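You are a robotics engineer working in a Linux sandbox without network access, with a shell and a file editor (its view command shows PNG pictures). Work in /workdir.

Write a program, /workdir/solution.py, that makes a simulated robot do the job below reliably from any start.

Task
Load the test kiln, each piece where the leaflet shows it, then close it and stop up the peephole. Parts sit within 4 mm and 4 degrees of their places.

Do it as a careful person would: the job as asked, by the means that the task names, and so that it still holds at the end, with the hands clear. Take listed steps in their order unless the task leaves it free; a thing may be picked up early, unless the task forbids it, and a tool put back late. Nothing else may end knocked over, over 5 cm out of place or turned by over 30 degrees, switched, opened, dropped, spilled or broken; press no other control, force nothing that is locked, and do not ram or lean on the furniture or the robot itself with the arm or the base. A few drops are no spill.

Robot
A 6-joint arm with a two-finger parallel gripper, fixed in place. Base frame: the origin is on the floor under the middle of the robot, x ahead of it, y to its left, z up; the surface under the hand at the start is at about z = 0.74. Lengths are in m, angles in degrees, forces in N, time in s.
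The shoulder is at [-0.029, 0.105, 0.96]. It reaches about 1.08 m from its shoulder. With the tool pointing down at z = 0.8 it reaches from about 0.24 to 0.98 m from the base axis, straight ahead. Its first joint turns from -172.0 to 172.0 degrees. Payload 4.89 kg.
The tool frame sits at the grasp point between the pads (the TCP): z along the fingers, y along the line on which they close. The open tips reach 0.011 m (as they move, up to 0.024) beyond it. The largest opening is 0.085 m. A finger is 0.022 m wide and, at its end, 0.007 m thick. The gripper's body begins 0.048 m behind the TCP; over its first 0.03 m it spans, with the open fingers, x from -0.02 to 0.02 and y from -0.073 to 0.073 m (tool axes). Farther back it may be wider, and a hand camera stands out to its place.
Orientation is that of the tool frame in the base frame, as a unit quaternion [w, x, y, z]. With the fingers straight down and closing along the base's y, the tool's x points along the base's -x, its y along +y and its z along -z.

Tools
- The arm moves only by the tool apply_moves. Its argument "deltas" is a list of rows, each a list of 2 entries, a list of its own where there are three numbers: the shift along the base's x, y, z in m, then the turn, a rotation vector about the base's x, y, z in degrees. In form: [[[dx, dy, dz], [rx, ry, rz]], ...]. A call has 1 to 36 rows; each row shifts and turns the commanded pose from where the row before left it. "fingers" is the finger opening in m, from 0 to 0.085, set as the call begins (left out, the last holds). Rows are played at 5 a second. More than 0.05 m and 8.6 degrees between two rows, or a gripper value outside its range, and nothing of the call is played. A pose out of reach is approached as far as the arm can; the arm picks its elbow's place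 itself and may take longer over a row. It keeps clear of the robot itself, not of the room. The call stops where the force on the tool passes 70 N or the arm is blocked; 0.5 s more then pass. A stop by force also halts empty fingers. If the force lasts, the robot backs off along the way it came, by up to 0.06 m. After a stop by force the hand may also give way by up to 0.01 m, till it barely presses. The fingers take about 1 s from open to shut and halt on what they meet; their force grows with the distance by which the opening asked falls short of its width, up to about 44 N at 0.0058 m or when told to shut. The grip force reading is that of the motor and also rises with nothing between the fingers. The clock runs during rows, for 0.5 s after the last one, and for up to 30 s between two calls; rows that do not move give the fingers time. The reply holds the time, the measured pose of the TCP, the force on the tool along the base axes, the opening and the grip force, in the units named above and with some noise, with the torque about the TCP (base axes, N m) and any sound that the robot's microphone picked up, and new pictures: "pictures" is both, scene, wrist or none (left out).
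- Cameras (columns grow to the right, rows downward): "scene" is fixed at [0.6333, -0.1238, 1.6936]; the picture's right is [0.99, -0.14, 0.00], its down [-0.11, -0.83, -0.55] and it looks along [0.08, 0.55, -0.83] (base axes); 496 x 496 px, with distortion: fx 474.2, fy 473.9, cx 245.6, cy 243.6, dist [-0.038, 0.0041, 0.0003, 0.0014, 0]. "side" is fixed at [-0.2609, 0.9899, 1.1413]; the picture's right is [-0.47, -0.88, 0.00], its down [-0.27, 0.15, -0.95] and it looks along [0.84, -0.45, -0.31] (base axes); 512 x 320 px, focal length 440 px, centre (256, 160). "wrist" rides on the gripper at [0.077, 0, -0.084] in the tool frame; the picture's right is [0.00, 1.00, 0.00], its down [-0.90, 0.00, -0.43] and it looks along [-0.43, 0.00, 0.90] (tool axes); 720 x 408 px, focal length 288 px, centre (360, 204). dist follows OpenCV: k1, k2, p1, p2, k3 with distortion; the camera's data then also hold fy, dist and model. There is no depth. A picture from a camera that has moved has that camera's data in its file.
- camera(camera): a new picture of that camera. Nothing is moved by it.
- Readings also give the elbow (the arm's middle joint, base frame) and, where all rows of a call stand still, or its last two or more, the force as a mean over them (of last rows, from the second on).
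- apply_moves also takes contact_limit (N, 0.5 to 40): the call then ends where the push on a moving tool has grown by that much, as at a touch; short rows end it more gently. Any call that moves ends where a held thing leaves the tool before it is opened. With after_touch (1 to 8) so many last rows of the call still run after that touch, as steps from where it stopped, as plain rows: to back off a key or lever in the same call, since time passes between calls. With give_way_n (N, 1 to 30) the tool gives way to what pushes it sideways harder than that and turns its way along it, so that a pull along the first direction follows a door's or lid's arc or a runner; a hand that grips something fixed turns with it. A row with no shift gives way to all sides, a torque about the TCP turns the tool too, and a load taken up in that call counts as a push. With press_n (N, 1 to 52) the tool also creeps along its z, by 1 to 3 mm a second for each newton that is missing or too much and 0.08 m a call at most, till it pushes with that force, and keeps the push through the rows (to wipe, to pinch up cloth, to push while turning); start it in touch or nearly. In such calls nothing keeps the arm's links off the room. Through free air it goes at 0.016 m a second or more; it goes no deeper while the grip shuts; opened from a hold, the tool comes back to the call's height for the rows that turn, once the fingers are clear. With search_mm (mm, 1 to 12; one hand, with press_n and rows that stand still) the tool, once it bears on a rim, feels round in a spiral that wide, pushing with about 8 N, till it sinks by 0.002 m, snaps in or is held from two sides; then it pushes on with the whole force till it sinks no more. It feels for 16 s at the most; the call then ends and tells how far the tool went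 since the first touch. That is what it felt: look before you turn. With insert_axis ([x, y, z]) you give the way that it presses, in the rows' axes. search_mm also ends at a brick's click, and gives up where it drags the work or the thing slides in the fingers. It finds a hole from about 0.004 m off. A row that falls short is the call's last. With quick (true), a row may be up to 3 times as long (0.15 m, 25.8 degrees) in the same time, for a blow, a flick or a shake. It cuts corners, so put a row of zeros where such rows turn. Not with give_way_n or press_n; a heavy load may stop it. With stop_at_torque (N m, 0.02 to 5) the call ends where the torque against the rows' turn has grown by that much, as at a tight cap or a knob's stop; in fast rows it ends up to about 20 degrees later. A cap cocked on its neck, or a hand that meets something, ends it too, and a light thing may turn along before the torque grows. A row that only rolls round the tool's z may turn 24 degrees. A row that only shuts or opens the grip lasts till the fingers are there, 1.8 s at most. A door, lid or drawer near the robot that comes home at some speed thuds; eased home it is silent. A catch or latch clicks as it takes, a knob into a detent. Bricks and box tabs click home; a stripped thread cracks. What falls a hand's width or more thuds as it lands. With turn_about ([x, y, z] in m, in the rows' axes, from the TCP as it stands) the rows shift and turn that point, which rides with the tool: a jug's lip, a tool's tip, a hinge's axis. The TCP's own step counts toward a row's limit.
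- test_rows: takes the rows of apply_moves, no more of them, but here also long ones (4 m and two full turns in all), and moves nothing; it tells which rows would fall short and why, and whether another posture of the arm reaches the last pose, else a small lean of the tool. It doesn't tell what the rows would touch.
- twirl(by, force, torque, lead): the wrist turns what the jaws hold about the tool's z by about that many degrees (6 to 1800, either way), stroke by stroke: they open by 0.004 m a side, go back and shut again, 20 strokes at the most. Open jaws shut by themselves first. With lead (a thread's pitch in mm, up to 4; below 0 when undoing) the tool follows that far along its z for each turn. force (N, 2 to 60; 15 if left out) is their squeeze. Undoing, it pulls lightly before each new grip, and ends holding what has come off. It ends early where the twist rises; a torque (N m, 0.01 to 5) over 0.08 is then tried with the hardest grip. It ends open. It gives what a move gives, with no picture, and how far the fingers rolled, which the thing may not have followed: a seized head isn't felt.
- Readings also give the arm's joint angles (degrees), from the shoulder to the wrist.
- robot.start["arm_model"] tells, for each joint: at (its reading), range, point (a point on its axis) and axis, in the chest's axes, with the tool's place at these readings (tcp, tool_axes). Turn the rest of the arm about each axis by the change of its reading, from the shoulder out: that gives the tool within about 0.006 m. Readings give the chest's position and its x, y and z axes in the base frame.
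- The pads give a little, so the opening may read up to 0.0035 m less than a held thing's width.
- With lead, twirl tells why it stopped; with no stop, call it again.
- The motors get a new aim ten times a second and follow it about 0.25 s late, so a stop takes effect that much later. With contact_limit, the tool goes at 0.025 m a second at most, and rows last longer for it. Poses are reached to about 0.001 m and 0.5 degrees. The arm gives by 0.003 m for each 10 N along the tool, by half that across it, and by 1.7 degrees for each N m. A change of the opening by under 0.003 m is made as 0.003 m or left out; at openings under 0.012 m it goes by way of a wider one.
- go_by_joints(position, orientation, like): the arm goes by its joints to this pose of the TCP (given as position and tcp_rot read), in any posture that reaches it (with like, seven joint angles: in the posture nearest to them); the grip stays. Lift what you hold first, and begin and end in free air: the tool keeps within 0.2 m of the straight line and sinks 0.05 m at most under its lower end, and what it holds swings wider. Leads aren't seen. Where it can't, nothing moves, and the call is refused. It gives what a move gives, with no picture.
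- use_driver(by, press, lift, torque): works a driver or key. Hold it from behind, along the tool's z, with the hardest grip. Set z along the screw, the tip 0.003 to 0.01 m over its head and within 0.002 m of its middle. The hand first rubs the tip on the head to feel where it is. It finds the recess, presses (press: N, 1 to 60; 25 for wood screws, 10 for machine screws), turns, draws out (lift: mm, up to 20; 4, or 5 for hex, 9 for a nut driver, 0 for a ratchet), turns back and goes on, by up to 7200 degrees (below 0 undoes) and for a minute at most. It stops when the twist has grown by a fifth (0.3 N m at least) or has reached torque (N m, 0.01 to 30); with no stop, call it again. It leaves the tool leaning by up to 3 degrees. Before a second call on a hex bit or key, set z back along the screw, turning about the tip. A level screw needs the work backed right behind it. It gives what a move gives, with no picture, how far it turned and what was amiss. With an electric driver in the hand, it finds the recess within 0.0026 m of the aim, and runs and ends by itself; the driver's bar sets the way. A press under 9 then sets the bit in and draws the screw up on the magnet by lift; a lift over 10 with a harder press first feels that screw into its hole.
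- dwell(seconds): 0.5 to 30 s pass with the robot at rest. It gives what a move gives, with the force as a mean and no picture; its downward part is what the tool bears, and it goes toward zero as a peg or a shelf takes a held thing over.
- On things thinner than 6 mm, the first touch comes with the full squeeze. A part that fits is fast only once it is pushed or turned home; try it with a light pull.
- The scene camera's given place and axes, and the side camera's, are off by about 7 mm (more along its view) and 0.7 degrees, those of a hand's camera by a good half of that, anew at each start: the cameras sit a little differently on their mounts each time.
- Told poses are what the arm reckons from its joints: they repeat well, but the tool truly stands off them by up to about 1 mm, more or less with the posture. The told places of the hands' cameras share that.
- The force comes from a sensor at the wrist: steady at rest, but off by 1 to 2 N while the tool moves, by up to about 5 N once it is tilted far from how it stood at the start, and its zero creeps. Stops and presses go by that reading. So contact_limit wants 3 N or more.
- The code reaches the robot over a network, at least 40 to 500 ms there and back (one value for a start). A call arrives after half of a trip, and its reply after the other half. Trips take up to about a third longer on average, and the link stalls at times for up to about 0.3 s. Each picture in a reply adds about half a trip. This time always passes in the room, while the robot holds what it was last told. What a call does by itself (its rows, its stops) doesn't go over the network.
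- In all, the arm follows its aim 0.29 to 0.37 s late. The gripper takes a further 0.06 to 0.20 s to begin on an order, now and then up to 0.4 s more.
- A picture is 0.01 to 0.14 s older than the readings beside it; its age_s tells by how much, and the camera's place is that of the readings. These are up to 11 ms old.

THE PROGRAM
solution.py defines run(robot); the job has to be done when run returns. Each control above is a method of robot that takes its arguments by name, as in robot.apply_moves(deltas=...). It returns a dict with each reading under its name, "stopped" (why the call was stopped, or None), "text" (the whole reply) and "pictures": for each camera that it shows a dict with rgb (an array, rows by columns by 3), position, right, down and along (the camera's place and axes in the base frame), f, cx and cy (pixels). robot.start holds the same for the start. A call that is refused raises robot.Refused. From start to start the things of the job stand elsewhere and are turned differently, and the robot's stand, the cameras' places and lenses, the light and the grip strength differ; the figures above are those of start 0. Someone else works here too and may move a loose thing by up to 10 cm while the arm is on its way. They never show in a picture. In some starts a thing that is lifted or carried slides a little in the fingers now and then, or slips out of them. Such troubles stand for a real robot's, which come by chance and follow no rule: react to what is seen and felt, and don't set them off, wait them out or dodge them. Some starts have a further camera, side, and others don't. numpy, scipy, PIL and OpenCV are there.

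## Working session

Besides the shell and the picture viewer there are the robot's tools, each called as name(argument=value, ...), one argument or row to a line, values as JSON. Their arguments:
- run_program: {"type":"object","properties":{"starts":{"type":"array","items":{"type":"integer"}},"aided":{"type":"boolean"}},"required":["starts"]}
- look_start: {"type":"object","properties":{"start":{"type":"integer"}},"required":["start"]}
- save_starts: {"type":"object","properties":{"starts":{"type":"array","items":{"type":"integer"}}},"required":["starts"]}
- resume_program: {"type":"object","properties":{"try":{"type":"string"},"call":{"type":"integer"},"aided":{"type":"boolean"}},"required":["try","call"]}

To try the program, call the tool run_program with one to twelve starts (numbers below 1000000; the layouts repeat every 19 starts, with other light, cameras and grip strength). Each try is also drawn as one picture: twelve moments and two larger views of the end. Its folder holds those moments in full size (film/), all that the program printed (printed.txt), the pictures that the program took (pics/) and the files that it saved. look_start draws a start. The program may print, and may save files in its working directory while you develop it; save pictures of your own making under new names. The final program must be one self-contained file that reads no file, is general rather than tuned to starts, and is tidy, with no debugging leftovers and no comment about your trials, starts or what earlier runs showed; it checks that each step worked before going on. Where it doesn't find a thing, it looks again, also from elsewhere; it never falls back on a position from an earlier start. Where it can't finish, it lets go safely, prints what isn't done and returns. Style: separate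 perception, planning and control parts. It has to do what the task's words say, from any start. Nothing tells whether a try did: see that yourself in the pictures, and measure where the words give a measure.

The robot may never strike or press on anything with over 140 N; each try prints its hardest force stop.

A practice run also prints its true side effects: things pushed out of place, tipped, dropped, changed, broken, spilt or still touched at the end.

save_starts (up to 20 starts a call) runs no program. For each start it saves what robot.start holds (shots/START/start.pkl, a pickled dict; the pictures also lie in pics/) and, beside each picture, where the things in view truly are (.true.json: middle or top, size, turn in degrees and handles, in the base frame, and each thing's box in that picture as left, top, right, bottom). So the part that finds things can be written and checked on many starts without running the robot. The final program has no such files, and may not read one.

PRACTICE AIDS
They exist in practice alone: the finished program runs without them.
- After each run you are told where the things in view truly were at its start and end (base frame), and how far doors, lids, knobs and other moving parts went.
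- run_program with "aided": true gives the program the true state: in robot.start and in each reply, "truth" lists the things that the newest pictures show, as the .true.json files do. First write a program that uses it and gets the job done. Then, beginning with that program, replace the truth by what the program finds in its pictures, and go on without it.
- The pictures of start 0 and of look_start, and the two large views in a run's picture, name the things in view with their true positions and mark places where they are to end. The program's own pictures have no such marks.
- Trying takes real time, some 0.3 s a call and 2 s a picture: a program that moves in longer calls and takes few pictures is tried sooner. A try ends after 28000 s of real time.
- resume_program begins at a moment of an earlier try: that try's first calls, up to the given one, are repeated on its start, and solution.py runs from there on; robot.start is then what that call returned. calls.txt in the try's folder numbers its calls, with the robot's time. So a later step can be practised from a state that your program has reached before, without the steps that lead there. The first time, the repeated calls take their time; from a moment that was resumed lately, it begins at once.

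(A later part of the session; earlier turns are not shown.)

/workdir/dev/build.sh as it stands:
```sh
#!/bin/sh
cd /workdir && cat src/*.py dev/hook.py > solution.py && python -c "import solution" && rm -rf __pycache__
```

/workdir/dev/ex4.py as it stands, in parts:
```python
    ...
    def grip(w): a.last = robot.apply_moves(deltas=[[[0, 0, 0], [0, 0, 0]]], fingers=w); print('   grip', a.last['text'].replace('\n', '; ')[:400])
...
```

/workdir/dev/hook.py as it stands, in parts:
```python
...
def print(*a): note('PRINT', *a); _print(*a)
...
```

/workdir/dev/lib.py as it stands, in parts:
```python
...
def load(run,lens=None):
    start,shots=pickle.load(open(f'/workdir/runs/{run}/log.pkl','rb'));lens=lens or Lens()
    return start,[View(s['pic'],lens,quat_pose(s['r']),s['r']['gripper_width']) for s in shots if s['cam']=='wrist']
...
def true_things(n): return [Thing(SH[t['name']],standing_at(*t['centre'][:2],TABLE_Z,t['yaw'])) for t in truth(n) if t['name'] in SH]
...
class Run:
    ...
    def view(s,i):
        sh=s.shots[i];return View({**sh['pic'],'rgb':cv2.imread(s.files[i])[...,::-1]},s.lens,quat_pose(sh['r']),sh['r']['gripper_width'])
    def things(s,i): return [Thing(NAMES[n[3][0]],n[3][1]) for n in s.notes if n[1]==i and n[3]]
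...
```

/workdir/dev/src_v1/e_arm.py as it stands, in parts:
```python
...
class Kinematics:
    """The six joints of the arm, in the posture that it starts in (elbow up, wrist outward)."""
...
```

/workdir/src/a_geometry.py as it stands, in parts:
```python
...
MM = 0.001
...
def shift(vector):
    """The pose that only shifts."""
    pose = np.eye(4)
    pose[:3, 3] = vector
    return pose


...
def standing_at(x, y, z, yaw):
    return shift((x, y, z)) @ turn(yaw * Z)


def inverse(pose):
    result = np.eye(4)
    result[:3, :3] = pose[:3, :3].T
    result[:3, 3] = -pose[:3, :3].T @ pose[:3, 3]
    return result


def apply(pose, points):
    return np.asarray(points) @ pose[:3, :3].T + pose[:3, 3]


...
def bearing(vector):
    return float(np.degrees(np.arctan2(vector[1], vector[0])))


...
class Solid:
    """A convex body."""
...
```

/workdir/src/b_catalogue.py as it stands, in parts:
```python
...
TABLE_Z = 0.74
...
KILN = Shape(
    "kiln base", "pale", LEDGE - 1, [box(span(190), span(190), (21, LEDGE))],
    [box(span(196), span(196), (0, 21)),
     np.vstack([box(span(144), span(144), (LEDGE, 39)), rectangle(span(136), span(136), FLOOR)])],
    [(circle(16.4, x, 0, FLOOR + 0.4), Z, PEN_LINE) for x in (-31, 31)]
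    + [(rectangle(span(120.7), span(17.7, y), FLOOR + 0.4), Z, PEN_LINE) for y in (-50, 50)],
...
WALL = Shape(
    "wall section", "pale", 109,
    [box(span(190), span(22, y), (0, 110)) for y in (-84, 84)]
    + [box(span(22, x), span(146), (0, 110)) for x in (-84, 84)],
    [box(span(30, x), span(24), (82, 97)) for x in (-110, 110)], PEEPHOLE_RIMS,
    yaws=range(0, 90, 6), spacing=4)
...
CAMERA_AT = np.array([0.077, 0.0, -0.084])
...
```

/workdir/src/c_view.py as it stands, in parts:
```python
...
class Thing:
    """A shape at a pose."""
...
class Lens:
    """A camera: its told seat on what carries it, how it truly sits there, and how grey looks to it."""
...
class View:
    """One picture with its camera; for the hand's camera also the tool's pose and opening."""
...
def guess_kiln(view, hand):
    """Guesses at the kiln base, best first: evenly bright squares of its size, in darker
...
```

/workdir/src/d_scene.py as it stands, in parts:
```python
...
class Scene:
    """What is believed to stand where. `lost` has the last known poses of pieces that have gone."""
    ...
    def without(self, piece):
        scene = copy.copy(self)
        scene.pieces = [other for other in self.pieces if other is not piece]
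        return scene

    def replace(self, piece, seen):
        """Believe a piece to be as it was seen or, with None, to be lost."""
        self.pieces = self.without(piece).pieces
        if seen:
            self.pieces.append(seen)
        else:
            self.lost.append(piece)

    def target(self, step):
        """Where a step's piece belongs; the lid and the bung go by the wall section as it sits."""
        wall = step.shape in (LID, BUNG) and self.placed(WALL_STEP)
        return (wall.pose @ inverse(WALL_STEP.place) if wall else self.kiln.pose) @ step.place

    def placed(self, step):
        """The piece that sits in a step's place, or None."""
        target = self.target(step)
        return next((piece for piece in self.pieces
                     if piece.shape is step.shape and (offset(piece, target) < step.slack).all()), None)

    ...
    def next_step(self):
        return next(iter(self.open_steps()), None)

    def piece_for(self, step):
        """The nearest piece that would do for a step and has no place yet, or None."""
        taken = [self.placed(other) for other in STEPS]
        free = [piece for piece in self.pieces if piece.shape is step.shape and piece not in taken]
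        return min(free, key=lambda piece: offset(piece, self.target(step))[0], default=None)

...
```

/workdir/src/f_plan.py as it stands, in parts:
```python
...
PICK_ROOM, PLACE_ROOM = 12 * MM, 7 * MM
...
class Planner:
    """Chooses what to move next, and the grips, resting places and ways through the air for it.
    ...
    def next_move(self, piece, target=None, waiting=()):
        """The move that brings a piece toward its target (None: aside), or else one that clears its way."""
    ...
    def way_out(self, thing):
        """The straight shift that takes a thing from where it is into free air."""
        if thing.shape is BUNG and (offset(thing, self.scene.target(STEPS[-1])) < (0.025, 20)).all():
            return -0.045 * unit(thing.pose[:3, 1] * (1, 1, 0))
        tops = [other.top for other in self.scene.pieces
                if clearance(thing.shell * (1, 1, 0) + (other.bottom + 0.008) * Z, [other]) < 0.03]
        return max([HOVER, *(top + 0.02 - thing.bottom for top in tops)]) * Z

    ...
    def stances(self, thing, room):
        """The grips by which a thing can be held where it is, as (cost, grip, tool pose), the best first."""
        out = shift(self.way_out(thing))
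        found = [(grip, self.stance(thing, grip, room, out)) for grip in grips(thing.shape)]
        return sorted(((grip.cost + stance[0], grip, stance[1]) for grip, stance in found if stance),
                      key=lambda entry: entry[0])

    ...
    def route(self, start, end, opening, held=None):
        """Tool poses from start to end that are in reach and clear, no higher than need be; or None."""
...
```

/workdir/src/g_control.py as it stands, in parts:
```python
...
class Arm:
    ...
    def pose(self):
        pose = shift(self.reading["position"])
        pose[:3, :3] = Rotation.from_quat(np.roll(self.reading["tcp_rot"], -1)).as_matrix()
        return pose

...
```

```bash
''','''        if depth > 1.5 * MM and clearance(hand_at(tool, width + PICK_ROOM), body) > 2 * MM:
            blind = clearance(apply(tool, [CAMERA_AT]), body) < 0.02
            found.append(Grip(tool, width, site.cost + (lean / 20) ** 2 + 0.2 * (lean < 0) + 3 * blind))
''')
sub(f,'''    found = []
    for site, lean in''','''    found, body = [], [Thing(shape, np.eye(4))]
    for site, lean in''')
sub(f,'np.vstack([points, apply(held.pose, held.shape.shell)])','np.vstack([points, held.shell])')
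sub('/workdir/src/a_geometry.py','''def blend(start''','''def is_near(first, second, distance, angle):
    return length(first[:3, 3] - second[:3, 3]) < distance and length(turn_between(first, second)) < angle


def blend(start''')
f='/workdir/src/g_control.py'
s=open(f).read()
s=s[:s.index('class Arm:')]+'''class Arm:
    """Moves, grips and pictures. `aim` is the pose that the motors have been told."""

    STILL = [[0, 0, 0], [0, 0, 0]]
    MOST_ROWS = 36

    def __init__(self, robot):
        self.robot = robot
        self.reading = robot.start
        self.aim = self.pose
        self.lens = Lens(robot.start["pictures"]["wrist"], self.pose)

    @property
    def pose(self):
        pose = shift(self.reading["position"])
        pose[:3, :3] = Rotation.from_quat(np.roll(self.reading["tcp_rot"], -1)).as_matrix()
        return pose

    @property
    def opening(self):
        return self.reading["gripper_width"]

    def call(self, rows, **options):
        """Play rows; tells whether they were stopped."""
        try:
            self.reading = self.robot.apply_moves(deltas=rows, **options)
        except self.robot.Refused as refusal:
            raise Trouble(f"a move was refused: {refusal}") from refusal
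        if self.reading["stopped"]:
            self.aim = self.pose
        return bool(self.reading["stopped"])

    def play(self, poses, **options):
        """Go through poses, a row each, until the last or a stop; tells whether there was a stop."""
        rows = [row_between(a, b) for a, b in itertools.pairwise([self.aim, *poses])]
        for first in range(0, len(rows), self.MOST_ROWS):
            if self.call(rows[first:first + self.MOST_ROWS], **options):
                return True
        # The aim is drawn toward the reading, which takes out sag and drift but not every jitter.
        self.aim = blend(poses[-1], self.pose, 0.3 if is_near(self.pose, poses[-1], 1.2 * MM, 0.8) else 1)
        return False

    def follow(self, poses, step=0.02, **options):
        """Go through the poses in free air and end precisely at the last."""
        goal = poses[-1]
        for _ in range(3):
            if self.play(paced([self.aim, *poses], step), **options):
                raise Trouble(f"a move was {self.reading['stopped'].split(';')[0]}")
            if is_near(self.pose, goal, 1.2 * MM, 0.8) or not is_near(self.pose, goal, 0.03, 10):
                break
            poses = [goal]
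        if not is_near(self.pose, goal, 4 * MM, 2):
            raise Trouble("the arm did not get to its pose")

    def feel(self, goal, limit, beyond=0.0, engagement=0.0):
        """Go straight to a pose, and `beyond` it, until a touch; gives how far short the tool ends.

        The last millimetres go slowly; over an `engagement` the tool also gives way to the sides,
        so that a chamfer can guide it.
        """
        way = unit(goal[:3, 3] - self.aim[:3, 3])
        options, step = ({"give_way_n": 1}, 0.5 * MM) if engagement else ({}, MM)

        def short():
            return float((goal[:3, 3] - self.pose[:3, 3]) @ way)

        def advance(distance, pace, **more):
            count = int(np.ceil(distance / pace))
            poses = [shift(way * distance * (row + 1) / count) @ self.aim for row in range(count)]
            return bool(poses) and self.play(poses, contact_limit=limit, **more)

        touched = advance(short() - engagement - 4 * MM, 5 * MM)
        for _ in range(4):
            if not touched and short() + beyond > MM:
                touched = advance(min(short() + beyond, self.MOST_ROWS * step), step, **options)
        if "left the tool" in (self.reading["stopped"] or ""):
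            raise Trouble("the piece has slipped out")
        return short()

    def feel_round(self, way):
        """Press along a direction and feel round for a hole."""
        self.call([self.STILL] * 2, press_n=6, search_mm=5, insert_axis=unit(way).tolist())
        self.aim = self.pose

    def set_fingers(self, opening):
        self.call([self.STILL] * 4, fingers=float(opening))

    def look(self):
        self.call([self.STILL], pictures="wrist")
        return View(self.reading["pictures"]["wrist"], self.lens, self.pose, self.opening)
'''
open(f,'w').write(s)
E
cat > src/h_job.py <<'E'


class Loader:
    """Does the leaflet's steps one after the other, checks each, and mends what goes wrong."""

    MOST_SETBACKS = 8   # for one step
    MOST_MOVES = 10     # for one step, with those that clear its way
    SQUEEZE = 8 * MM

    # Outlooks over the table, in the kiln's frame: x, y, heading, distance, lean.
    ROUND = [(-0.3, 0.17, 10, 0.46, 22), (-0.4, -0.16, 0, 0.42, 3), (0, -0.17, 0, 0.42, 3),
             (0.4, -0.16, 0, 0.42, 3), (0.33, 0.15, -10, 0.46, 22), (0, 0.2, 0, 0.47, 24)]
    SECOND_ROUND = [(-0.2, 0.1, -40, 0.42, 5), (-0.5, 0.1, 30, 0.42, 15), (-0.35, -0.15, 70, 0.42, 0),
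                    (0, -0.15, 70, 0.42, 0), (0, -0.15, -70, 0.42, 0), (0.35, -0.15, -70, 0.42, 0),
                    (0.5, 0.1, -30, 0.42, 15), (0.2, 0.1, 40, 0.42, 5)]

    def __init__(self, robot):
        self.arm = Arm(robot)
        self.kinematics = Kinematics(robot.start)
        self.scene = self.planner = self.hold = None

    def work(self):
        self.survey()
        setbacks, step = Counter(), None
        while max(setbacks.values(), default=0) < self.MOST_SETBACKS:
            try:
                self.regain()
                step = next(iter(self.scene.open_steps()), None)
                setbacks[step] += 1
                if step is None or step.covers:
                    self.check_kiln(step)
                if step is None:
                    return
                self.load(step)
            except Trouble as trouble:
                print(f"{step.shape.name if step else 'last check'}: {trouble}")
                setbacks[step] += bool(self.hold and self.scene.lost)
        raise Trouble("too many setbacks")

    def withdraw(self):
        """Let go of anything still held where it is borne, and take the hand clear."""
        if self.hold and self.is_holding():
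            self.arm.feel(shift((self.scene.level - self.arm.aim[2, 3]) * Z) @ self.arm.aim, 5)
            self.arm.set_fingers(self.hold.width + PLACE_ROOM)
        if self.scene and self.arm.aim[2, 3] < self.scene.level + 0.25:
            self.arm.feel(shift(0.1 * Z) @ self.arm.aim, 10)

    # ---- getting about and looking

    def go(self, pose, opening=WIDEST_OPENING):
        held = self.hold and self.hold.thing
        poses = None if pose is None else self.planner.route(self.arm.aim, pose, opening, held)
        if poses is None:
            raise Trouble("there is no clear way")
        if held:
            self.arm.follow(poses, 0.03)
        else:
            self.arm.follow(poses, 0.045, fingers=float(opening))

    def look_from(self, outlooks):
        """Pictures from those of the outlooks (target, heading, distance, lean) that can be got to."""
        views = []
        for outlook in outlooks:
            try:
                self.go(self.planner.outlook(*outlook))
                views.append(self.arm.look())
            except Trouble as trouble:
                print(f"an outlook is left out: {trouble}")
        return views

    def over_table(self, outlooks):
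        kiln = self.scene.kiln.pose
        return [(apply(kiln, (x, y, 0)), bearing(kiln[:, 1]) + heading, distance, lean)
                for x, y, heading, distance, lean in outlooks]

    def around(self, point, distance=0.3, veer=35, lean=8):
        """Two outlooks on a point, from the kiln's front left and front right."""
        return [(point, bearing(self.scene.kiln.pose[:, 1]) + side, distance, lean) for side in (-veer, veer)]

    def kiln_guesses(self):
        """Places at which to look for the kiln: what the fixed cameras suggest, then all round."""
        pictures, hand = self.arm.robot.start["pictures"], self.arm.pose[:3, 3]
        for name in ("scene", "side"):
            if name in pictures:
                yield from guess_kiln(View(pictures[name], Lens(pictures[name])), hand)
        for veer in (0, -35, 35, -70, 70):
            yield Thing(KILN, turn((bearing(hand) + veer) * Z) @ standing_at(0.7, 0, TABLE_Z, 0))

    def find_kiln(self):
        """Find the kiln base and calibrate the hand's camera on it; gives the views of it."""
        for guess in self.kiln_guesses():
            self.scene = Scene(guess)
            self.planner = Planner(self.kinematics, self.scene)
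            self.arm.lens.mount = np.eye(4)
            views = self.look_from([(guess.middle, bearing(guess.middle), 0.38, 0)])
            found = views and guess_kiln(views[0], self.arm.pose[:3, 3])
            note('kiln', [round(edge_support(kiln, views[0])[0], 2) for kiln in found])
            if not found or edge_support(found[0], views[0])[0] < 0.3:
                continue
            kiln = self.scene.kiln = face_front(found[0], views)
            views += self.look_from((kiln.middle, bearing(kiln.pose[:, 1]) + veer, 0.28, lean)
                                    for veer, lean in ((-135, -15), (-65, 0), (65, 0), (135, -15)))
            kiln = self.scene.kiln = face_front(calibrate(kiln, views), views)
            note('calibrated', [round(edge_support(kiln, view)[0], 2) for view in views])
            if len(views) > 2 and np.mean([edge_support(kiln, view)[0] for view in views]) > LIKELY:
                return views
        self.scene = None
        raise Trouble("the kiln is nowhere to be seen")

    def survey(self):
        views = self.find_kiln()
        self.arm.lens.grey = measure_grey(self.scene.kiln, views)
        views += self.look_from(self.over_table(self.ROUND))
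        self.scene.kiln = calibrate(self.scene.kiln, views)
        self.scene.take_stock(views)
        note('survey', self.scene.kiln.pose[:3, 3].round(4), round(bearing(self.scene.kiln.pose[:, 0]), 2), len(views), len(self.scene.pieces), len(self.scene.cards), scene=self.scene)
        if self.scene.missing:
            self.search()

    def search(self):
        """Look for missing pieces: where they were last, then over the table, then from other sides."""
        spots = [(*piece.middle[:2], self.scene.level + 0.04) for piece in self.scene.lost]
        rounds = [self.around(np.array(spot), 0.33) for spot in spots]
        for outlooks in rounds + [self.over_table(self.SECOND_ROUND), self.over_table(self.ROUND)]:
            views = self.look_from(outlooks)
            if views:
                self.scene.find_missing(views)
                self.scene.review(views)
                self.scene.find_missing(views)
            if not self.scene.missing:
                break
        self.scene.lost = []

    def regain(self):
        """After a setback, put down what is still in the fingers and find what has gone astray."""
        if self.hold and self.is_holding():
            self.set_aside()
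        elif self.hold:
            self.scene.lost.append(self.hold.thing.moved(self.arm.pose))
            self.hold = None
        if self.scene.lost:
            self.search()

    def check_kiln(self, step):
        """See that all steps before this one (None: all steps) still hold."""
        middle = self.scene.kiln.middle + (0.04 if step else 0.09) * Z
        self.scene.review(self.look_from(self.around(middle)))
        if next(iter(self.scene.open_steps()), None) is not step:
            raise Trouble("something in the kiln is out of place")

    # ---- handling

    def is_holding(self):
        return self.arm.opening > self.hold.width - 0.7 * self.SQUEEZE

    def load(self, step):
        """Bring a piece to a step's place, and see that it is there."""
        if not self.scene.piece_for(step):
            self.search()
        for _ in range(self.MOST_MOVES):
            if self.scene.placed(step):
                note('placed', step.shape.name, (offset(self.scene.placed(step), self.scene.target(step)) / (MM, 1)).round(1))
                return
            piece, target = self.scene.piece_for(step), self.scene.target(step)
            if not piece:
                raise Trouble("it is nowhere to be seen")
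            move = self.planner.next_move(piece, target)
            if not move:
                self.scene.replace(piece, None)
                raise Trouble("no grip serves")
            final = (offset(Thing(step.shape, move.target), target) < step.slack).all()
            note('move', move.piece.shape.name, round(move.cost, 1), round(move.grip.cost, 1), self.kinematics.joints(move.pick).round(), '' if final else 'relay')
            if self.pick(move):
                self.put(move.target, step.engagement if final else 0.0)

    def pick(self, move):
        """Take a piece up; False if it stands so far from its believed pose that a new plan is due."""
        piece, width = move.piece, move.grip.width
        out = shift(self.planner.without(piece).way_out(piece))
        self.go(out @ move.pick, width + PICK_ROOM)
        seen = self.scene.sight(piece, [self.arm.look()])
        if not seen:
            raise Trouble(f"the {piece.shape.name} is not where it was")
        if (offset(seen, piece.pose) > (5 * MM, 4)).any():
            return False
        tool = aligned(seen, piece.pose).pose @ inverse(piece.pose) @ move.pick
        self.arm.follow([out @ tool])
        met = self.arm.feel(tool, 6) > 2.5 * MM
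        if not met:
            self.arm.set_fingers(width - self.SQUEEZE)
            note('grip', round(self.arm.opening / MM, 1), self.arm.reading['finger_force'], self.arm.reading['wrist_force'], ((self.arm.pose - tool)[:3, 3] / MM).round(1))
        if met or abs(self.arm.opening - width + MM) > 4.5 * MM:
            self.planner.shunned.append(tool)
            self.scene.replace(seen, None)
            self.arm.set_fingers(width + PICK_ROOM)
            self.arm.follow([out @ tool])
            raise Trouble("the fingers met something" if met else "the fingers did not shut on the piece")
        self.scene.pieces.remove(seen)
        self.hold = Hold(Thing(piece.shape, inverse(move.grip.tool)), width)
        self.hold.watch(self.arm.look(), self.scene.things)
        self.arm.follow([out @ tool])
        return True

    def put(self, target, engagement=0.0):
        """Set the held piece down at a pose, let go once it is borne there, and see how it sits."""
        piece, width = Thing(self.hold.thing.shape, target), self.hold.width
        way = self.planner.way_out(piece)
        out, sideways = shift(way), way[2] == 0
        self.go(out @ target @ inverse(self.hold.thing.pose), width)
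        for attempt in range(3):
            self.hold.watch(self.arm.look(), self.scene.things)
            if not self.is_holding():
                raise Trouble("the piece has slipped out")
            tool = target @ inverse(self.hold.thing.pose)
            self.arm.follow([out @ tool])
            short = self.arm.feel(tool, 8 if engagement else 5, 8 * MM, engagement)
            if sideways and attempt > 0 and short > 3.5 * MM:
                self.arm.feel_round(-way)
                short = (self.arm.pose - tool)[:3, 3] @ unit(way)
            note('touch', round(short / MM, 1), self.arm.reading['wrist_force'], round(self.arm.opening / MM, 1), ((self.arm.pose - tool)[:3, 3] @ target[:3, :3] / MM).round(1))
            if short < (3.5 * MM if sideways or attempt == 0 else 0.01):
                break
            self.arm.follow([shift(way - short * unit(way)) @ self.arm.aim])
        else:
            raise Trouble("the piece does not go home")
        self.arm.set_fingers(width + PLACE_ROOM)
        self.hold = None
        self.scene.pieces.append(piece)
        self.arm.follow([shift(way - short * unit(way)) @ self.arm.aim])
        self.arm.set_fingers(WIDEST_OPENING)
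        views = self.look_from(self.around(piece.middle, 0.2, 55, 15)) if sideways else [self.arm.look()]
        if not self.scene.sight(piece, views):
            raise Trouble(f"the {piece.shape.name} is not as it was put")

    def set_aside(self):
        """Put the held piece on a free place on the table."""
        grip = Grip(inverse(self.hold.thing.pose), self.hold.width, 0)
        move = self.planner.aside(self.hold.thing.moved(self.arm.pose), [(0, grip, self.arm.pose)])
        if not move:
            raise Trouble("there is no place to put it down")
        self.put(move.target)


def run(robot):
    loader = Loader(robot)
    try:
        loader.work()
        print("The kiln is loaded and closed, and the peephole is stopped.")
    except Trouble as trouble:
        steps = loader.scene.open_steps() if loader.scene else STEPS
        print(f"Given up ({trouble}). Not in place: {', '.join(step.shape.name for step in steps)}.")
        try:
            loader.withdraw()
        except Trouble as further:
            print(f"The hand could not be taken clear: {further}")
E
python - <<'E'
def sub(f,a,b):
    s=open(f).read();assert s.count(a)==1,(f,a,s.count(a));open(f,'w').write(s.replace(a,b))
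sub('/workdir/src/h_job.py','''        setbacks, step = Counter(), None
        while max(setbacks.values(), default=0) < self.MOST_SETBACKS:
            try:
                self.regain()
                step = next(iter(self.scene.open_steps()), None)
                setbacks[step] += 1
                if step is None or step.covers:
                    self.check_kiln(step)
                if step is None:
                    return
                self.load(step)
            except Trouble as trouble:
                print(f"{step.shape.name if step else 'last check'}: {trouble}")
                setbacks[step] += bool(self.hold and self.scene.lost)
        raise Trouble("too many setbacks")
''','''        attempts, step = Counter(), STEPS[0]
        while attempts[step] < self.MOST_ATTEMPTS:
            try:
                self.regain()
                step = self.scene.next_step()
                if step is None or step.covers:
                    self.check_kiln(step)
                if step is None:
                    return
                self.load(step)
            except Trouble as trouble:
                print(f"{step.shape.name if step else 'last check'}: {trouble}")
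            attempts[step] += 1
        raise Trouble("too many attempts")
''')
sub('/workdir/src/h_job.py','MOST_SETBACKS = 8 ','MOST_ATTEMPTS = 8 ')
sub('/workdir/src/h_job.py','next(iter(self.scene.open_steps()), None) is not','self.scene.next_step() is not')
sub('/workdir/src/d_scene.py','''    def piece_for(''','''    def next_step(self):
        return next(iter(self.open_steps()), None)

    def piece_for(''')
sub('/workdir/dev/hook.py','mount=_L.lens.mount,','mount=_L.lens.mount, seat=_L.lens.seat,')
sub('/workdir/dev/lib.py',"s.lens=Lens();s.lens.mount","s.lens=Lens.__new__(Lens);s.lens.seat=s.__dict__.get('seat',inverse(quat_pose(s.shots[0]['r']))@Lens(s.shots[0]['pic']).seat);s.lens.mount")
sub('/workdir/dev/lib.py',"standing_at(*t['centre'][:2],t['yaw'])","standing_at(*t['centre'][:2],TABLE_Z,t['yaw'])")
E
sh dev/build.sh; cat dev/t9.py
```

```text
exec(open('/workdir/dev/lib.py').read())
cal=pickle.load(open('dev/cal.pkl','rb'))
for n in map(int,sys.argv[1:]):
    s=pickle.load(open(f'shots/{n}/start.pkl','rb'));kin=Kinematics(s)
    if n in cal: k=Thing(KILN,cal[n][0])
    else:
        k=guess_kiln(View(s['pictures']['scene'],Lens()),np.array(s['position']))[0];k=Thing(KILN,standing_at(*k.pose[:2,3],-45))
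    sc=Scene(k);sc.loose=true_things(n);c=np.vstack([apply(t.pose,t.shape.corners) for t in sc.things]);sc.table=Solid(np.vstack([c*(1,1,0),c*(1,1,0)+2*Z]))
    P=Planner(kin,sc);out='';t0=time.time()
    for sh,pl in STEPS:
        t=next(x for x in sc.loose if x.shape is sh);sc.loose.remove(t);T=k.pose@pl;out+=' | '+sh.name[:4]
        for i in range(3):
            t1=time.time();m=P.move(t,T)
            if m is None: out+=' NONE';break
            held=Thing(sh,inverse(m.grip.tool));e=Thing(sh,m.target)
            r=P.route(shift(P.way_out(t))@m.pick,shift(P.way_out(e))@m.target@m.grip.tool,m.grip.width,held)
            if m.cost>3.5 or i or r is None: out+=' c%.1f g%.1f%s(%.0fs)'%(m.cost,m.grip.cost,'' if r else ' NOROUTE',time.time()-t1)
            t=e
            if offset(t,T)[0]<.001: break
        sc.placed.append(Thing(sh,T))
    print(n,round(time.time()-t0),out,flush=True)
```

```bash
cd /workdir && cat > dev/t9.py <<'E'
exec(open('/workdir/dev/lib.py').read())
cal=pickle.load(open('dev/cal.pkl','rb'))
def layout(n):
    s=pickle.load(open(f'shots/{n}/start.pkl','rb'));kin=Kinematics(s)
    if n in cal: k=Thing(KILN,cal[n][0])
    else:
        k=guess_kiln(View(s['pictures']['scene'],Lens(s['pictures']['scene'])),np.array(s['position']))[0];k=Thing(KILN,standing_at(*k.pose[:2,3],TABLE_Z,-45))
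    sc=Scene(k);sc.pieces=true_things(n);c=np.vstack([t.corners for t in sc.things]);sc.table=Solid(np.vstack([c*(1,1,0),c*(1,1,0)+2*Z]))
    return sc,Planner(kin,sc)
def play(sc,P):
    out=''
    for _ in range(20):
        st=sc.next_step()
        if not st: break
        out+=' | '+st.shape.name[:4]
        for i in range(10):
            if sc.placed(st): break
            t1=time.time();m=P.next_move(sc.piece_for(st),sc.target(st))
            if m is None: return out+' NONE'
            t=m.piece;Q=P.without(t);held=Thing(t.shape,inverse(m.grip.tool));e=Thing(t.shape,m.target)
            r=Q.route(shift(Q.way_out(t))@m.pick,shift(Q.way_out(e))@m.target@m.grip.tool,m.grip.width,held)
            if m.cost>5 or i or r is None or t.shape is not st.shape: out+=' %sc%.1f g%.1f%s(%.0fs)'%('' if t.shape is st.shape else '['+t.shape.name+']',m.cost,m.grip.cost,'' if r else ' NOROUTE',time.time()-t1)
            sc.replace(t,e)
        else: return out+' LOOP'
    return out
if __name__=='__main__' and sys.argv[0].endswith('t9.py'):
  for n in map(int,sys.argv[1:]):
    t0=time.time();o=play(*layout(n));print(n,round(time.time()-t0),o,flush=True)
E
export OMP_NUM_THREADS=1 OPENBLAS_NUM_THREADS=1; (python dev/t9.py 0 1 2 3 4 5 6 7 8 > /tmp/a.txt 2>&1 &  python dev/t9.py 9 10 11 12 13 14 15 16 17 18 > /tmp/b.txt 2>&1; wait); cat /tmp/a.txt /tmp/b.txt | sed 's/ | [a-z]\{4\}\( |\)\@=//g' | cut -c1-260
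```

```text
0 5  | pink | yell | prop | prop | shel | shel | gree | blue | cone | purp | wall c5.7 g4.0(0s) | lid | bung
1 5  | pink | yell | prop | prop c8.0 g3.3(0s) | shel | shel | gree | blue | cone | purp | wall | lid | bung c12.6 g3.0(1s) c3.7 g0.2(0s)
2 3  | pink | yell | prop | prop | shel | shel | gree | blue | cone | purp | wall c10.7 g8.5(0s) | lid | bung
3 4  | pink | yell | prop | prop | shel | shel | gree | blue | cone | purp | wall c9.4 g2.2(1s) c1.9 g0.2(0s) | lid | bung
4 3  | pink | yell | prop | prop | shel | shel | gree | blue | cone | purp | wall | lid | bung
5 3  | pink | yell | prop | prop | shel | shel | gree | blue | cone | purp | wall | lid | bung
6 3  | pink | yell | prop | prop | shel | shel | gree | blue | cone | purp | wall | lid | bung c8.1 g1.0(0s)
7 4  | pink | yell | prop | prop | shel | shel | gree | blue | cone | purp | wall | lid | bung
8 4  | pink | yell | prop | prop | shel | shel | gree | blue | cone | purp | wall c9.8 g2.2(1s) c1.8 g0.0(0s) | lid | bung
9 5  | pink | yell | prop | prop | shel | shel | gree | blue | cone | purp | wall | lid | bung c5.3 g0.5(1s)
10 4  | pink | yell | prop c7.3 g2.2(0s) | prop | shel | shel | gree | blue | cone | purp | wall | lid | bung
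11 4  | pink | yell | prop c7.1 g1.9(0s) | prop | shel | shel | gree | blue | cone | purp | wall | lid | bung c5.0 g0.2(1s)
12 4  | pink | yell | prop | prop | shel | shel | gree | blue | cone | purp | wall | lid | bung
13 4  | pink | yell | prop | prop | shel | shel | gree | blue | cone | purp | wall | lid | bung
14 5  | pink | yell | prop | prop | shel | shel | gree | blue | cone | purp | wall | lid | bung
15 4  | pink | yell | prop | prop | shel | shel | gree | blue | cone | purp | wall | lid | bung
16 5  | pink | yell | prop | prop | shel | shel c5.9 g0.2(0s) | gree | blue | cone | purp | wall c10.7 g8.5(0s) | lid | bung c9.4 g0.0(1s) c4.4 g0.2(0s)
17 4  | pink | yell | prop | prop | shel | shel | gree | blue | cone | purp | wall | lid | bung
18 5  | pink | yell | prop | prop | shel | shel | gree | blue | cone | purp | wall | lid | bung
```

```bash
cd /workdir && python - <<'E'
exec(open('/workdir/dev/t9.py').read())
R=Run('010_start0');v=R.view(56);t=R.things(56)[0];print((apply(inverse(t.pose),v.eye)/MM).round(1),(apply(inverse(t.pose),v.tool[:3,3])/MM).round(1),(t.pose[:3,:3].T@v.tool[:3,:3]).round(2))
for n in (0,2,16):
    sc,P=layout(n);w=[p for p in sc.pieces if p.shape is WALL][0];sc.pieces=[w]
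    print(n,w.pose[:2,3],bearing(w.pose[:,0]))
    for c,g,tool in P.without(w).stances(w,PICK_ROOM)[:6]: print(round(c,1),round(g.cost,1),(g.tool[:3,3]/MM).round(),g.tool[:3,2].round(2),(apply(g.tool,CAMERA_AT)/MM).round())
E
```

```text
[-112.1  -84.2  114.2] [ -5.8 -83.8  99.9] [[-0.77  0.01  0.64]
 [ 0.01  1.   -0.  ]
 [-0.64  0.   -0.77]]
0 [0.459 0.925] 78.0
2.5 2.2 [ -3.  84. 100.] [ 0.5   0.   -0.87] [-112.   84.  134.]
4.3 4.0 [-4. 84. 99.] [ 0.64  0.   -0.77] [-117.   84.  114.]
4.3 4.0 [ -4. -84.  99.] [ 0.64  0.   -0.77] [-117.  -84.  114.]
4.3 2.5 [ -3.  84. 100.] [ 0.5  -0.   -0.87] [ 22.  84. 211.]
4.6 4.3 [-22.  84. 100.] [ 0.34  0.   -0.94] [-123.   84.  153.]
5.8 5.6 [ 17.  84. 100.] [ 0.5   0.   -0.87] [-92.  84. 134.]
2 [0.521 0.93 ] -37.0
8.7 8.5 [ 84. -47. 100.] [ 0.    0.34 -0.94] [  84. -148.  153.]
16 [0.553 0.873] -32.0
8.7 8.5 [-84. -47. 100.] [ 0.    0.34 -0.94] [ -84. -148.  153.]
8.7 8.5 [ 84. -47. 100.] [ 0.    0.34 -0.94] [  84. -148.  153.]
```

```bash
cd /workdir && sed -i 's/body) < 0.02$/body) < 0.035/' src/f_plan.py && sh dev/build.sh && python dev/t9.py 0 2 3 | cut -c100-260
```

```text
id | bung
lid | bung
.8 g0.0(0s) | lid | bung
```

run_program(
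  starts=[0,3,9,10],
  aided=true,
)

```text
start 0: the program ran to its end; ended at 1110 s after 463 calls; force stops 0; side effects: none; picture: runs/014_start0/film.png
truly, at the start (base frame, m): kiln prop middle [0.279, 0.694, 0.759], turned -51.0 degrees; kiln shelf middle [0.428, 0.6, 0.744], turned -33.0 degrees; kiln prop middle [0.294, 0.756, 0.759], turned -37.0 degrees; kiln shelf middle [0.559, 0.717, 0.744], turned -69.0 degrees; pink unfired dish middle [0.462, 0.508, 0.751], turned 83.0 degrees; yellow unfired dish middle [0.915, 0.125, 0.751], turned -119.0 degrees; blue unfired cup middle [0.666, 0.334, 0.759], turned 7.0 degrees; green unfired vase middle [0.6, 0.371, 0.761], turned -79.0 degrees; purple unfired bowl middle [0.796, 0.455, 0.754], turned 132.0 degrees; witness cone pack middle [0.755, 0.244, 0.758], turned 66.0 degrees; kiln wall section middle [0.459, 0.925, 0.795], turned 78.0 degrees; kiln lid middle [0.937, 0.351, 0.766], turned 155.0 degrees; peephole bung middle [0.836, 0.231, 0.752], turned 45.0 degrees
truly, at the end (base frame, m): kiln prop middle [0.679, 0.595, 0.802], turned 135.0 degrees; kiln shelf middle [0.668, 0.534, 0.825], turned -45.0 degrees; kiln prop middle [0.607, 0.524, 0.802], turned 135.0 degrees; kiln shelf middle [0.618, 0.583, 0.825], turned -45.0 degrees; pink unfired dish middle [0.622, 0.581, 0.794], turned 107.0 degrees; yellow unfired dish middle [0.665, 0.536, 0.794], turned -137.0 degrees; blue unfired cup middle [0.642, 0.607, 0.849], turned -15.0 degrees; green unfired vase middle [0.692, 0.557, 0.851], turned -52.0 degrees; purple unfired bowl middle [0.595, 0.56, 0.844], turned -153.0 degrees; witness cone pack middle [0.646, 0.512, 0.848], turned 135.0 degrees; kiln wall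 section middle [0.643, 0.558, 0.83], turned -45.0 degrees; kiln lid middle [0.937, 0.351, 0.766], turned 155.0 degrees; peephole bung middle [0.836, 0.231, 0.752], turned 45.0 degrees; test kiln leaflet middle [0.83, 0.756, 0.873], turned -49.0 degrees
lid: something in the kiln is out of place
pink dish: it is nowhere to be seen
pink dish: it is nowhere to be seen
pink dish: it is nowhere to be seen
pink dish: it is nowhere to be seen
pink dish: it is nowhere to be seen
pink dish: it is nowhere to be seen
pink dish: it is nowhere to be seen
Given up (too many attempts). Not in place: pink dish, yellow dish, prop, prop, shelf, shelf, lid, bung.

start 3: the program ran to its end; ended at 1341 s after 518 calls; force stops 0; side effects: none; picture: runs/014_start3/film.png
truly, at the start (base frame, m): kiln prop middle [0.247, 0.756, 0.759], turned 121.0 degrees; kiln shelf middle [0.365, 0.702, 0.744], turned -53.0 degrees; kiln prop middle [0.278, 0.861, 0.759], turned 125.0 degrees; kiln shelf middle [0.431, 0.617, 0.744], turned -17.0 degrees; pink unfired dish middle [0.521, 0.42, 0.751], turned 78.0 degrees; yellow unfired dish middle [0.591, 0.346, 0.751], turned -9.0 degrees; blue unfired cup middle [0.684, 0.305, 0.759], turned 160.0 degrees; green unfired vase middle [0.779, 0.499, 0.761], turned 84.0 degrees; purple unfired bowl middle [0.654, 0.413, 0.754], turned 135.0 degrees; witness cone pack middle [0.861, 0.142, 0.758], turned -23.0 degrees; kiln wall section middle [0.435, 0.973, 0.795], turned 90.0 degrees; kiln lid middle [0.901, 0.368, 0.766], turned -45.0 degrees; peephole bung middle [0.813, 0.267, 0.752], turned -142.0 degrees
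truly, at the end (base frame, m): kiln prop middle [0.644, 0.63, 0.802], turned -45.0 degrees; kiln shelf middle [0.633, 0.569, 0.825], turned -45.0 degrees; kiln prop middle [0.573, 0.558, 0.802], turned -45.0 degrees; kiln shelf middle [0.583, 0.618, 0.825], turned -45.0 degrees; pink unfired dish middle [0.586, 0.616, 0.794], turned 117.0 degrees; yellow unfired dish middle [0.63, 0.573, 0.794], turned -67.0 degrees; blue unfired cup middle [0.607, 0.643, 0.849], turned 115.0 degrees; green unfired vase middle [0.657, 0.593, 0.851], turned 100.0 degrees; purple unfired bowl middle [0.56, 0.596, 0.844], turned -128.0 degrees; witness cone pack middle [0.609, 0.546, 0.848], turned -45.0 degrees; kiln wall section middle [0.607, 0.594, 0.83], turned -45.0 degrees; kiln lid middle [0.901, 0.368, 0.766], turned -45.0 degrees; peephole bung middle [0.813, 0.267, 0.752], turned -142.0 degrees; test kiln leaflet middle [0.838, 0.813, 0.873], turned -50.0 degrees
yellow dish: the fingers met something
wall section: there is no clear way
lid: something in the kiln is out of place
pink dish: it is nowhere to be seen
pink dish: it is nowhere to be seen
pink dish: it is nowhere to be seen
pink dish: it is nowhere to be seen
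pink dish: it is nowhere to be seen
pink dish: it is nowhere to be seen
pink dish: it is nowhere to be seen
Given up (too many attempts). Not in place: pink dish, yellow dish, prop, prop, shelf, shelf, lid, bung.

start 9: the program ran to its end; ended at 1568 s after 694 calls; force stops 0; side effects: none; picture: runs/014_start9/film.png
truly, at the start (base frame, m): kiln prop middle [0.424, 0.741, 0.759], turned -60.0 degrees; kiln shelf middle [0.335, 0.682, 0.744], turned 130.0 degrees; kiln prop middle [0.248, 0.754, 0.759], turned -67.0 degrees; kiln shelf middle [0.524, 0.447, 0.744], turned 35.0 degrees; pink unfired dish middle [0.607, 0.371, 0.751], turned 152.0 degrees; yellow unfired dish middle [0.714, 0.309, 0.751], turned 79.0 degrees; blue unfired cup middle [0.775, 0.165, 0.759], turned -88.0 degrees; green unfired vase middle [0.699, 0.428, 0.761], turned -43.0 degrees; purple unfired bowl middle [0.788, 0.623, 0.754], turned -122.0 degrees; witness cone pack middle [0.764, 0.513, 0.758], turned -143.0 degrees; kiln wall section middle [0.493, 0.932, 0.795], turned 56.0 degrees; kiln lid middle [0.892, 0.378, 0.766], turned 150.0 degrees; peephole bung middle [0.732, 0.218, 0.752], turned 99.0 degrees
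truly, at the end (base frame, m): kiln prop middle [0.645, 0.629, 0.802], turned 135.0 degrees; kiln shelf middle [0.633, 0.57, 0.825], turned 135.0 degrees; kiln prop middle [0.572, 0.559, 0.802], turned 135.0 degrees; kiln shelf middle [0.583, 0.619, 0.825], turned 135.0 degrees; pink unfired dish middle [0.586, 0.617, 0.794], turned -136.0 degrees; yellow unfired dish middle [0.63, 0.572, 0.794], turned -1.0 degrees; blue unfired cup middle [0.606, 0.642, 0.849], turned 163.0 degrees; green unfired vase middle [0.655, 0.593, 0.851], turned -10.0 degrees; purple unfired bowl middle [0.559, 0.596, 0.844], turned -90.0 degrees; witness cone pack middle [0.609, 0.546, 0.848], turned 135.0 degrees; kiln wall section middle [0.493, 0.932, 0.795], turned 56.0 degrees; kiln lid middle [0.89, 0.382, 0.766], turned 150.0 degrees; peephole bung middle [0.732, 0.218, 0.752], turned 99.0 degrees; test kiln leaflet middle [0.849, 0.799, 0.873], turned -42.0 degrees
shelf: something in the kiln is out of place
wall section: something in the kiln is out of place
prop: a move was stopped in row 6: the held thing left the tool
green vase: the green vase is not where it was
blue cup: the fingers did not shut on the piece
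wall section: something in the kiln is out of place
pink dish: it is nowhere to be seen
pink dish: it is nowhere to be seen
pink dish: it is nowhere to be seen
pink dish: it is nowhere to be seen
pink dish: it is nowhere to be seen
pink dish: it is nowhere to be seen
pink dish: it is nowhere to be seen
Given up (too many attempts). Not in place: pink dish, shelf, wall section, lid, bung.

start 10: the program ran to its end; ended at 1151 s after 478 calls; force stops 0; side effects: none; picture: runs/014_start10/film.png
truly, at the start (base frame, m): kiln prop middle [0.112, 0.722, 0.759], turned 120.0 degrees; kiln shelf middle [0.253, 0.609, 0.744], turned -28.0 degrees; kiln prop middle [0.181, 0.763, 0.759], turned -39.0 degrees; kiln shelf middle [0.343, 0.55, 0.744], turned 118.0 degrees; pink unfired dish middle [0.476, 0.362, 0.751], turned -5.0 degrees; yellow unfired dish middle [0.701, 0.172, 0.751], turned -59.0 degrees; blue unfired cup middle [0.726, 0.459, 0.759], turned -80.0 degrees; green unfired vase middle [0.426, 0.434, 0.761], turned 103.0 degrees; purple unfired bowl middle [0.566, 0.281, 0.754], turned 98.0 degrees; witness cone pack middle [0.64, 0.233, 0.758], turned 65.0 degrees; kiln wall section middle [0.316, 0.865, 0.795], turned 155.0 degrees; kiln lid middle [0.825, 0.331, 0.766], turned 127.0 degrees; peephole bung middle [0.761, 0.075, 0.752], turned 145.0 degrees
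truly, at the end (base frame, m): kiln prop middle [0.501, 0.488, 0.802], turned -45.0 degrees; kiln shelf middle [0.561, 0.498, 0.825], turned -45.0 degrees; kiln prop middle [0.573, 0.56, 0.802], turned 135.0 degrees; kiln shelf middle [0.512, 0.547, 0.825], turned 135.0 degrees; pink unfired dish middle [0.516, 0.546, 0.794], turned 38.0 degrees; yellow unfired dish middle [0.559, 0.501, 0.794], turned -84.0 degrees; blue unfired cup middle [0.536, 0.571, 0.849], turned -148.0 degrees; green unfired vase middle [0.586, 0.522, 0.851], turned 87.0 degrees; purple unfired bowl middle [0.49, 0.525, 0.844], turned 103.0 degrees; witness cone pack middle [0.539, 0.475, 0.848], turned 135.0 degrees; kiln wall section middle [0.537, 0.524, 0.83], turned -45.0 degrees; kiln lid middle [0.825, 0.331, 0.766], turned 127.0 degrees; peephole bung middle [0.761, 0.075, 0.752], turned 145.0 degrees; test kiln leaflet middle [0.723, 0.717, 0.873], turned -45.0 degrees
lid: something in the kiln is out of place
pink dish: it is nowhere to be seen
pink dish: it is nowhere to be seen
pink dish: it is nowhere to be seen
pink dish: it is nowhere to be seen
pink dish: it is nowhere to be seen
pink dish: it is nowhere to be seen
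pink dish: it is nowhere to be seen
Given up (too many attempts). Not in place: pink dish, yellow dish, prop, prop, shelf, purple bowl, lid, bung.
```

```bash
cd /workdir && for s in 0 3 9 10; do echo == $s; grep -E "review|PRINT|SLID|kiln|calibr|placed|!!" runs/014_start$s/notes.txt | grep -v "nowhere" | head -42 | cut -d' ' -f2- | cut -c1-110 | paste -sd';' ; done
```

```text
== 0
p0 kiln [0.71, 0.24, 0.25];p4 calibrated [0.81, 0.88, 0.86, 0.91, 0.9];p14 placed pink dish [0.7 0. ];p18 placed yellow dish [0.5 0. ];p22 placed prop [1. 0.];p26 placed prop [1.2 0.1];p28 review bung 0.71 0.84 [0.0012 0.1016];p28 review prop 0.75 0.89 [0.0014 0.7616];p32 placed shelf [0.1 0.1];p36 placed shelf [1.  0.1];p40 placed green vase [1. 0.];p43 hold blue cup 0.19 0.75 [-0.1  0.1  5.8] [-0.4 -0.7 -0. ] SLID;p44 placed blue cup [0.4 0. ];p47 hold cone pack 0.57 0.7 [-0.4  0.  -0.1] [0.1 4.4 0.1] SLID;p48 placed cone pack [1.9 0.7];p52 placed purple bowl [0.5 0. ];p54 review bung 0.7 0.85 [0.0015 0.1058];p54 review purple bowl 0.55 0.55 [0. 0.];p57 hold wall section 0.08 0.42 [ 5.3 -0.3  5.6] [ 0.6  2.4 -0.2] SLID;p58 placed wall section [1.3 0.2];p60 review shelf 0.03 0.03 [0. 0.];p60 review shelf 0.15 0.15 [0. 0.];p60 review purple bowl 0.51 0.51 [0. 0.];p60 PRINT lid: something in the kiln is out of place;p62 review pink dish 0.0 0.0 [0. 0.];p62 review yellow dish 0.04 0.04 [0. 0.];p72 review prop 0.28 0.28 [0. 0.];p72 review prop 0.03 0.19 [0.0155 8.723 ];p72 review shelf 0.0 0.0 [0. 0.];p72 review shelf 0.1 0.1 [0. 0.];p78 review cone pack 0.55 0.69 [0.0014 0.081 ];p78 review shelf 0.41 0.41 [0. 0.];p78 review shelf 0.41 0.41 [0. 0.];p86 review shelf 0.51 0.51 [0. 0.];p86 review shelf 0.51 0.51 [0. 0.];p92 review shelf 0.33 0.33 [0. 0.];p92 review shelf 0.33 0.33 [0. 0.];p100 review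 cone pack 0.52 0.7 [0.0012 0.5611];p100 review shelf 0.47 0.47 [0. 0.];p100 review shelf 0.47 0.47 [0. 0.];p106 review shelf 0.35 0.35 [0. 0.];p106 review shelf 0.35 0.35 [0. 0.]
== 3
p0 kiln [0.8];p4 calibrated [0.8, 0.15, 0.87, 0.91, 0.16];p14 placed pink dish [0.6 0. ];p15 PRINT yellow dish: the fingers met something;p17 review cone pack 0.69 0.82 [0.0015 0.9249];p21 placed yellow dish [0.4 0. ];p25 placed prop [0.3 0.1];p28 hold prop 0.78 0.93 [ 0.1 -0.1  0.2] [ 0.  -0.3 -0.3] SLID;p29 placed prop [0.6 0. ];p35 placed shelf [0.7 0.1];p39 placed shelf [0.8 0.1];p43 placed green vase [0.8 0. ];p47 placed blue cup [0.3 0. ];p51 placed cone pack [0.7 0.3];p55 placed purple bowl [0.5 0. ];p57 review shelf 0.36 0.36 [0. 0.];p57 review purple bowl 0.54 0.54 [0. 0.];p59 PRINT wall section: there is no clear way;p60 hold wall section 0.5 0.72 [-0.3 -0.5  0.9] [ 0.4 -0.   0.2] SLID;p63 review prop 0.64 0.79 [2.0000e-04 1.3844e+00];p63 review shelf 0.43 0.43 [0. 0.];p66 hold wall section 0.36 0.71 [-0.2  0.3  1.3] [-0.8 -0.1 -0.1] SLID;p70 hold wall section 0.45 0.77 [ 0.2 -0.6  1.3] [ 0.9 -0.1 -0.2] SLID;p71 placed wall section [1.2 0.1];p73 review bung 0.72 0.86 [0.005  1.1891];p73 review prop 0.62 0.89 [0.0061 4.2782];p73 review shelf 0.05 0.05 [0. 0.];p73 review shelf 0.28 0.28 [0. 0.];p73 PRINT lid: something in the kiln is out of place;p75 review pink dish 0.0 0.0 [0. 0.];p75 review yellow dish 0.03 0.03 [0. 0.];p75 review prop 0.14 0.14 [0. 0.];p75 review blue cup 0.77 0.89 [0.0007 0.    ];p77 review shelf 0.02 0.02 [0. 0.];p77 review shelf 0.02 0.02 [0. 0.];p85 review prop 0.34 0.34 [0. 0.];p85 review bung 0.69 0.83 [0.0025 0.6347];p85 review shelf 0.02 0.02 [0. 0.];p85 review shelf 0.02 0.02 [0. 0.];p91 review prop 0.15 0.15 [0. 0.];p91 review purple bowl 0.56 0.69 [0.0013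 0.    ];p189 PRINT Given up (too many attempts). Not in place: pink dish, yellow dish, prop, prop, shelf, shelf, lid, 
== 9
p0 kiln [0.48, 0.22, 0.21, 0.1];p4 calibrated [0.78, 0.89, 0.88, 0.87, 0.9];p14 placed pink dish [0.9 0. ];p18 placed yellow dish [0.3 0. ];p22 placed prop [1.6 0.1];p25 hold prop 0.45 0.92 [0.1 0.1 3.8] [-0.  -0.2 -0.1] SLID;p26 placed prop [1.2 0.4];p28 review shelf 0.7 0.95 [0.0012 0.3134];p28 review bung 0.66 0.78 [0.0056 2.2169];p28 review prop 0.77 0.94 [0.0017 0.6026];p28 PRINT shelf: something in the kiln is out of place;p31 hold prop 0.75 0.91 [ 0.9  0.2 -1.5] [-0.   1.   0.2] SLID;p32 placed prop [1.8 0.4];p37 hold shelf 0.19 0.86 [0.1 0.1 4.7] [-0.   0.2  0.2] SLID;p38 placed shelf [1.  0.2];p42 placed shelf [0.9 0.1];p46 placed green vase [0.9 0. ];p50 placed blue cup [0.7 0. ];p54 placed cone pack [0.6 0.4];p57 hold purple bowl 0.34 0.52 [ 1.   0.7 -0.6] [-0.2 -0.9  0.1] SLID;p58 placed purple bowl [1. 0.];p60 review prop 0.51 0.66 [0.0102 1.6036];p60 review shelf 0.37 0.37 [0. 0.];p60 review purple bowl 0.54 0.54 [0. 0.];p60 PRINT wall section: something in the kiln is out of place;p63 hold blue cup 0.66 0.83 [ 0.5 -0.  -0.4] [ 0.1 -1.1  0. ] SLID;p86 !! stopped in row 6: the held thing left the tool; the commanded pose is now the measured one None;p86 PRINT prop: a move was stopped in row 6: the held thing left the tool;p88 review bung 0.37 0.75 [0.0027 0.2172];p88 review prop 0.49 0.85 [0.0108 1.5282];p88 review green vase 0.57 0.78 [2.0000e-03 6.5345e+00];p90 review bung 0.42 0.78 [0.0037 0.9302];p90 review shelf 0.65 0.91 [0.0014 0.0674];p94 placed shelf [1. 0.];p95 PRINT green vase: the green vase is not where it was;p97 review bung 0.53 0.8 [0.004 0.151];p97 review cone pack 0.67 0.82 [0.0035 2.4262];p97 review shelf 0.63 0.91 [0.0009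 0.0947];p105 placed green vase [0.9 0. ];p106 PRINT blue cup: the fingers did not shut on the piece;p108 review shelf 0.63 0.83 [0.001  0.0754];p108 review bung 0.45 0.79 [0.0037 0.1055]
== 10
p0 kiln [0.82, 0.29, 0.27, 0.26];p4 calibrated [0.82, 0.92, 0.87, 0.93, 0.91];p14 placed pink dish [0.9 0. ];p18 placed yellow dish [0.3 0. ];p21 hold prop 0.74 0.94 [ 1.2 -0.2 -1.8] [-0.   1.2 -0.1] SLID;p22 placed prop [0.4 0.1];p26 placed prop [1.2 0.1];p28 review bung 0.65 0.84 [0.0015 0.5561];p28 review pink dish 0.65 0.79 [0.0009 0.0001];p32 placed shelf [0.4 0.2];p36 placed shelf [0.9 0.3];p44 placed green vase [0.5 0. ];p48 placed blue cup [1. 0.];p52 placed cone pack [0.3 0.3];p56 placed purple bowl [0.5 0. ];p58 review bung 0.73 0.87 [0.0016 0.0337];p58 review shelf 0.55 0.55 [0. 0.];p58 review purple bowl 0.53 0.53 [0. 0.];p61 hold wall section 0.34 0.73 [-0.2  0.4  1.5] [-0.9  0.2 -0.2] SLID;p62 placed wall section [0.9 0.3];p64 review shelf 0.03 0.03 [0. 0.];p64 review shelf 0.15 0.15 [0. 0.];p64 PRINT lid: something in the kiln is out of place;p66 review pink dish 0.0 0.0 [0. 0.];p66 review yellow dish 0.05 0.05 [0. 0.];p66 review prop 0.14 0.14 [0. 0.];p76 review prop 0.28 0.28 [0. 0.];p76 review shelf 0.06 0.06 [0. 0.];p76 review shelf 0.0 0.0 [0. 0.];p82 review bung 0.66 0.79 [1.4000e-03 2.2177e+00];p96 review shelf 0.48 0.48 [0. 0.];p104 review blue cup 0.76 0.89 [0.0007 0.0005];p104 review shelf 0.4 0.4 [0. 0.];p110 review shelf 0.51 0.51 [0. 0.];p118 review shelf 0.5 0.5 [0. 0.];p132 review shelf 0.45 0.45 [0. 0.];p146 review shelf 0.5 0.5 [0. 0.];p166 review purple bowl 0.54 0.68 [1.8000e-03 2.6487e+00];p166 review shelf 0.54 0.54 [0. 0.];p180 PRINT Given up (too many attempts). Not in place: pink dish, yellow dish, prop, prop, shelf, purple bowl,
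```

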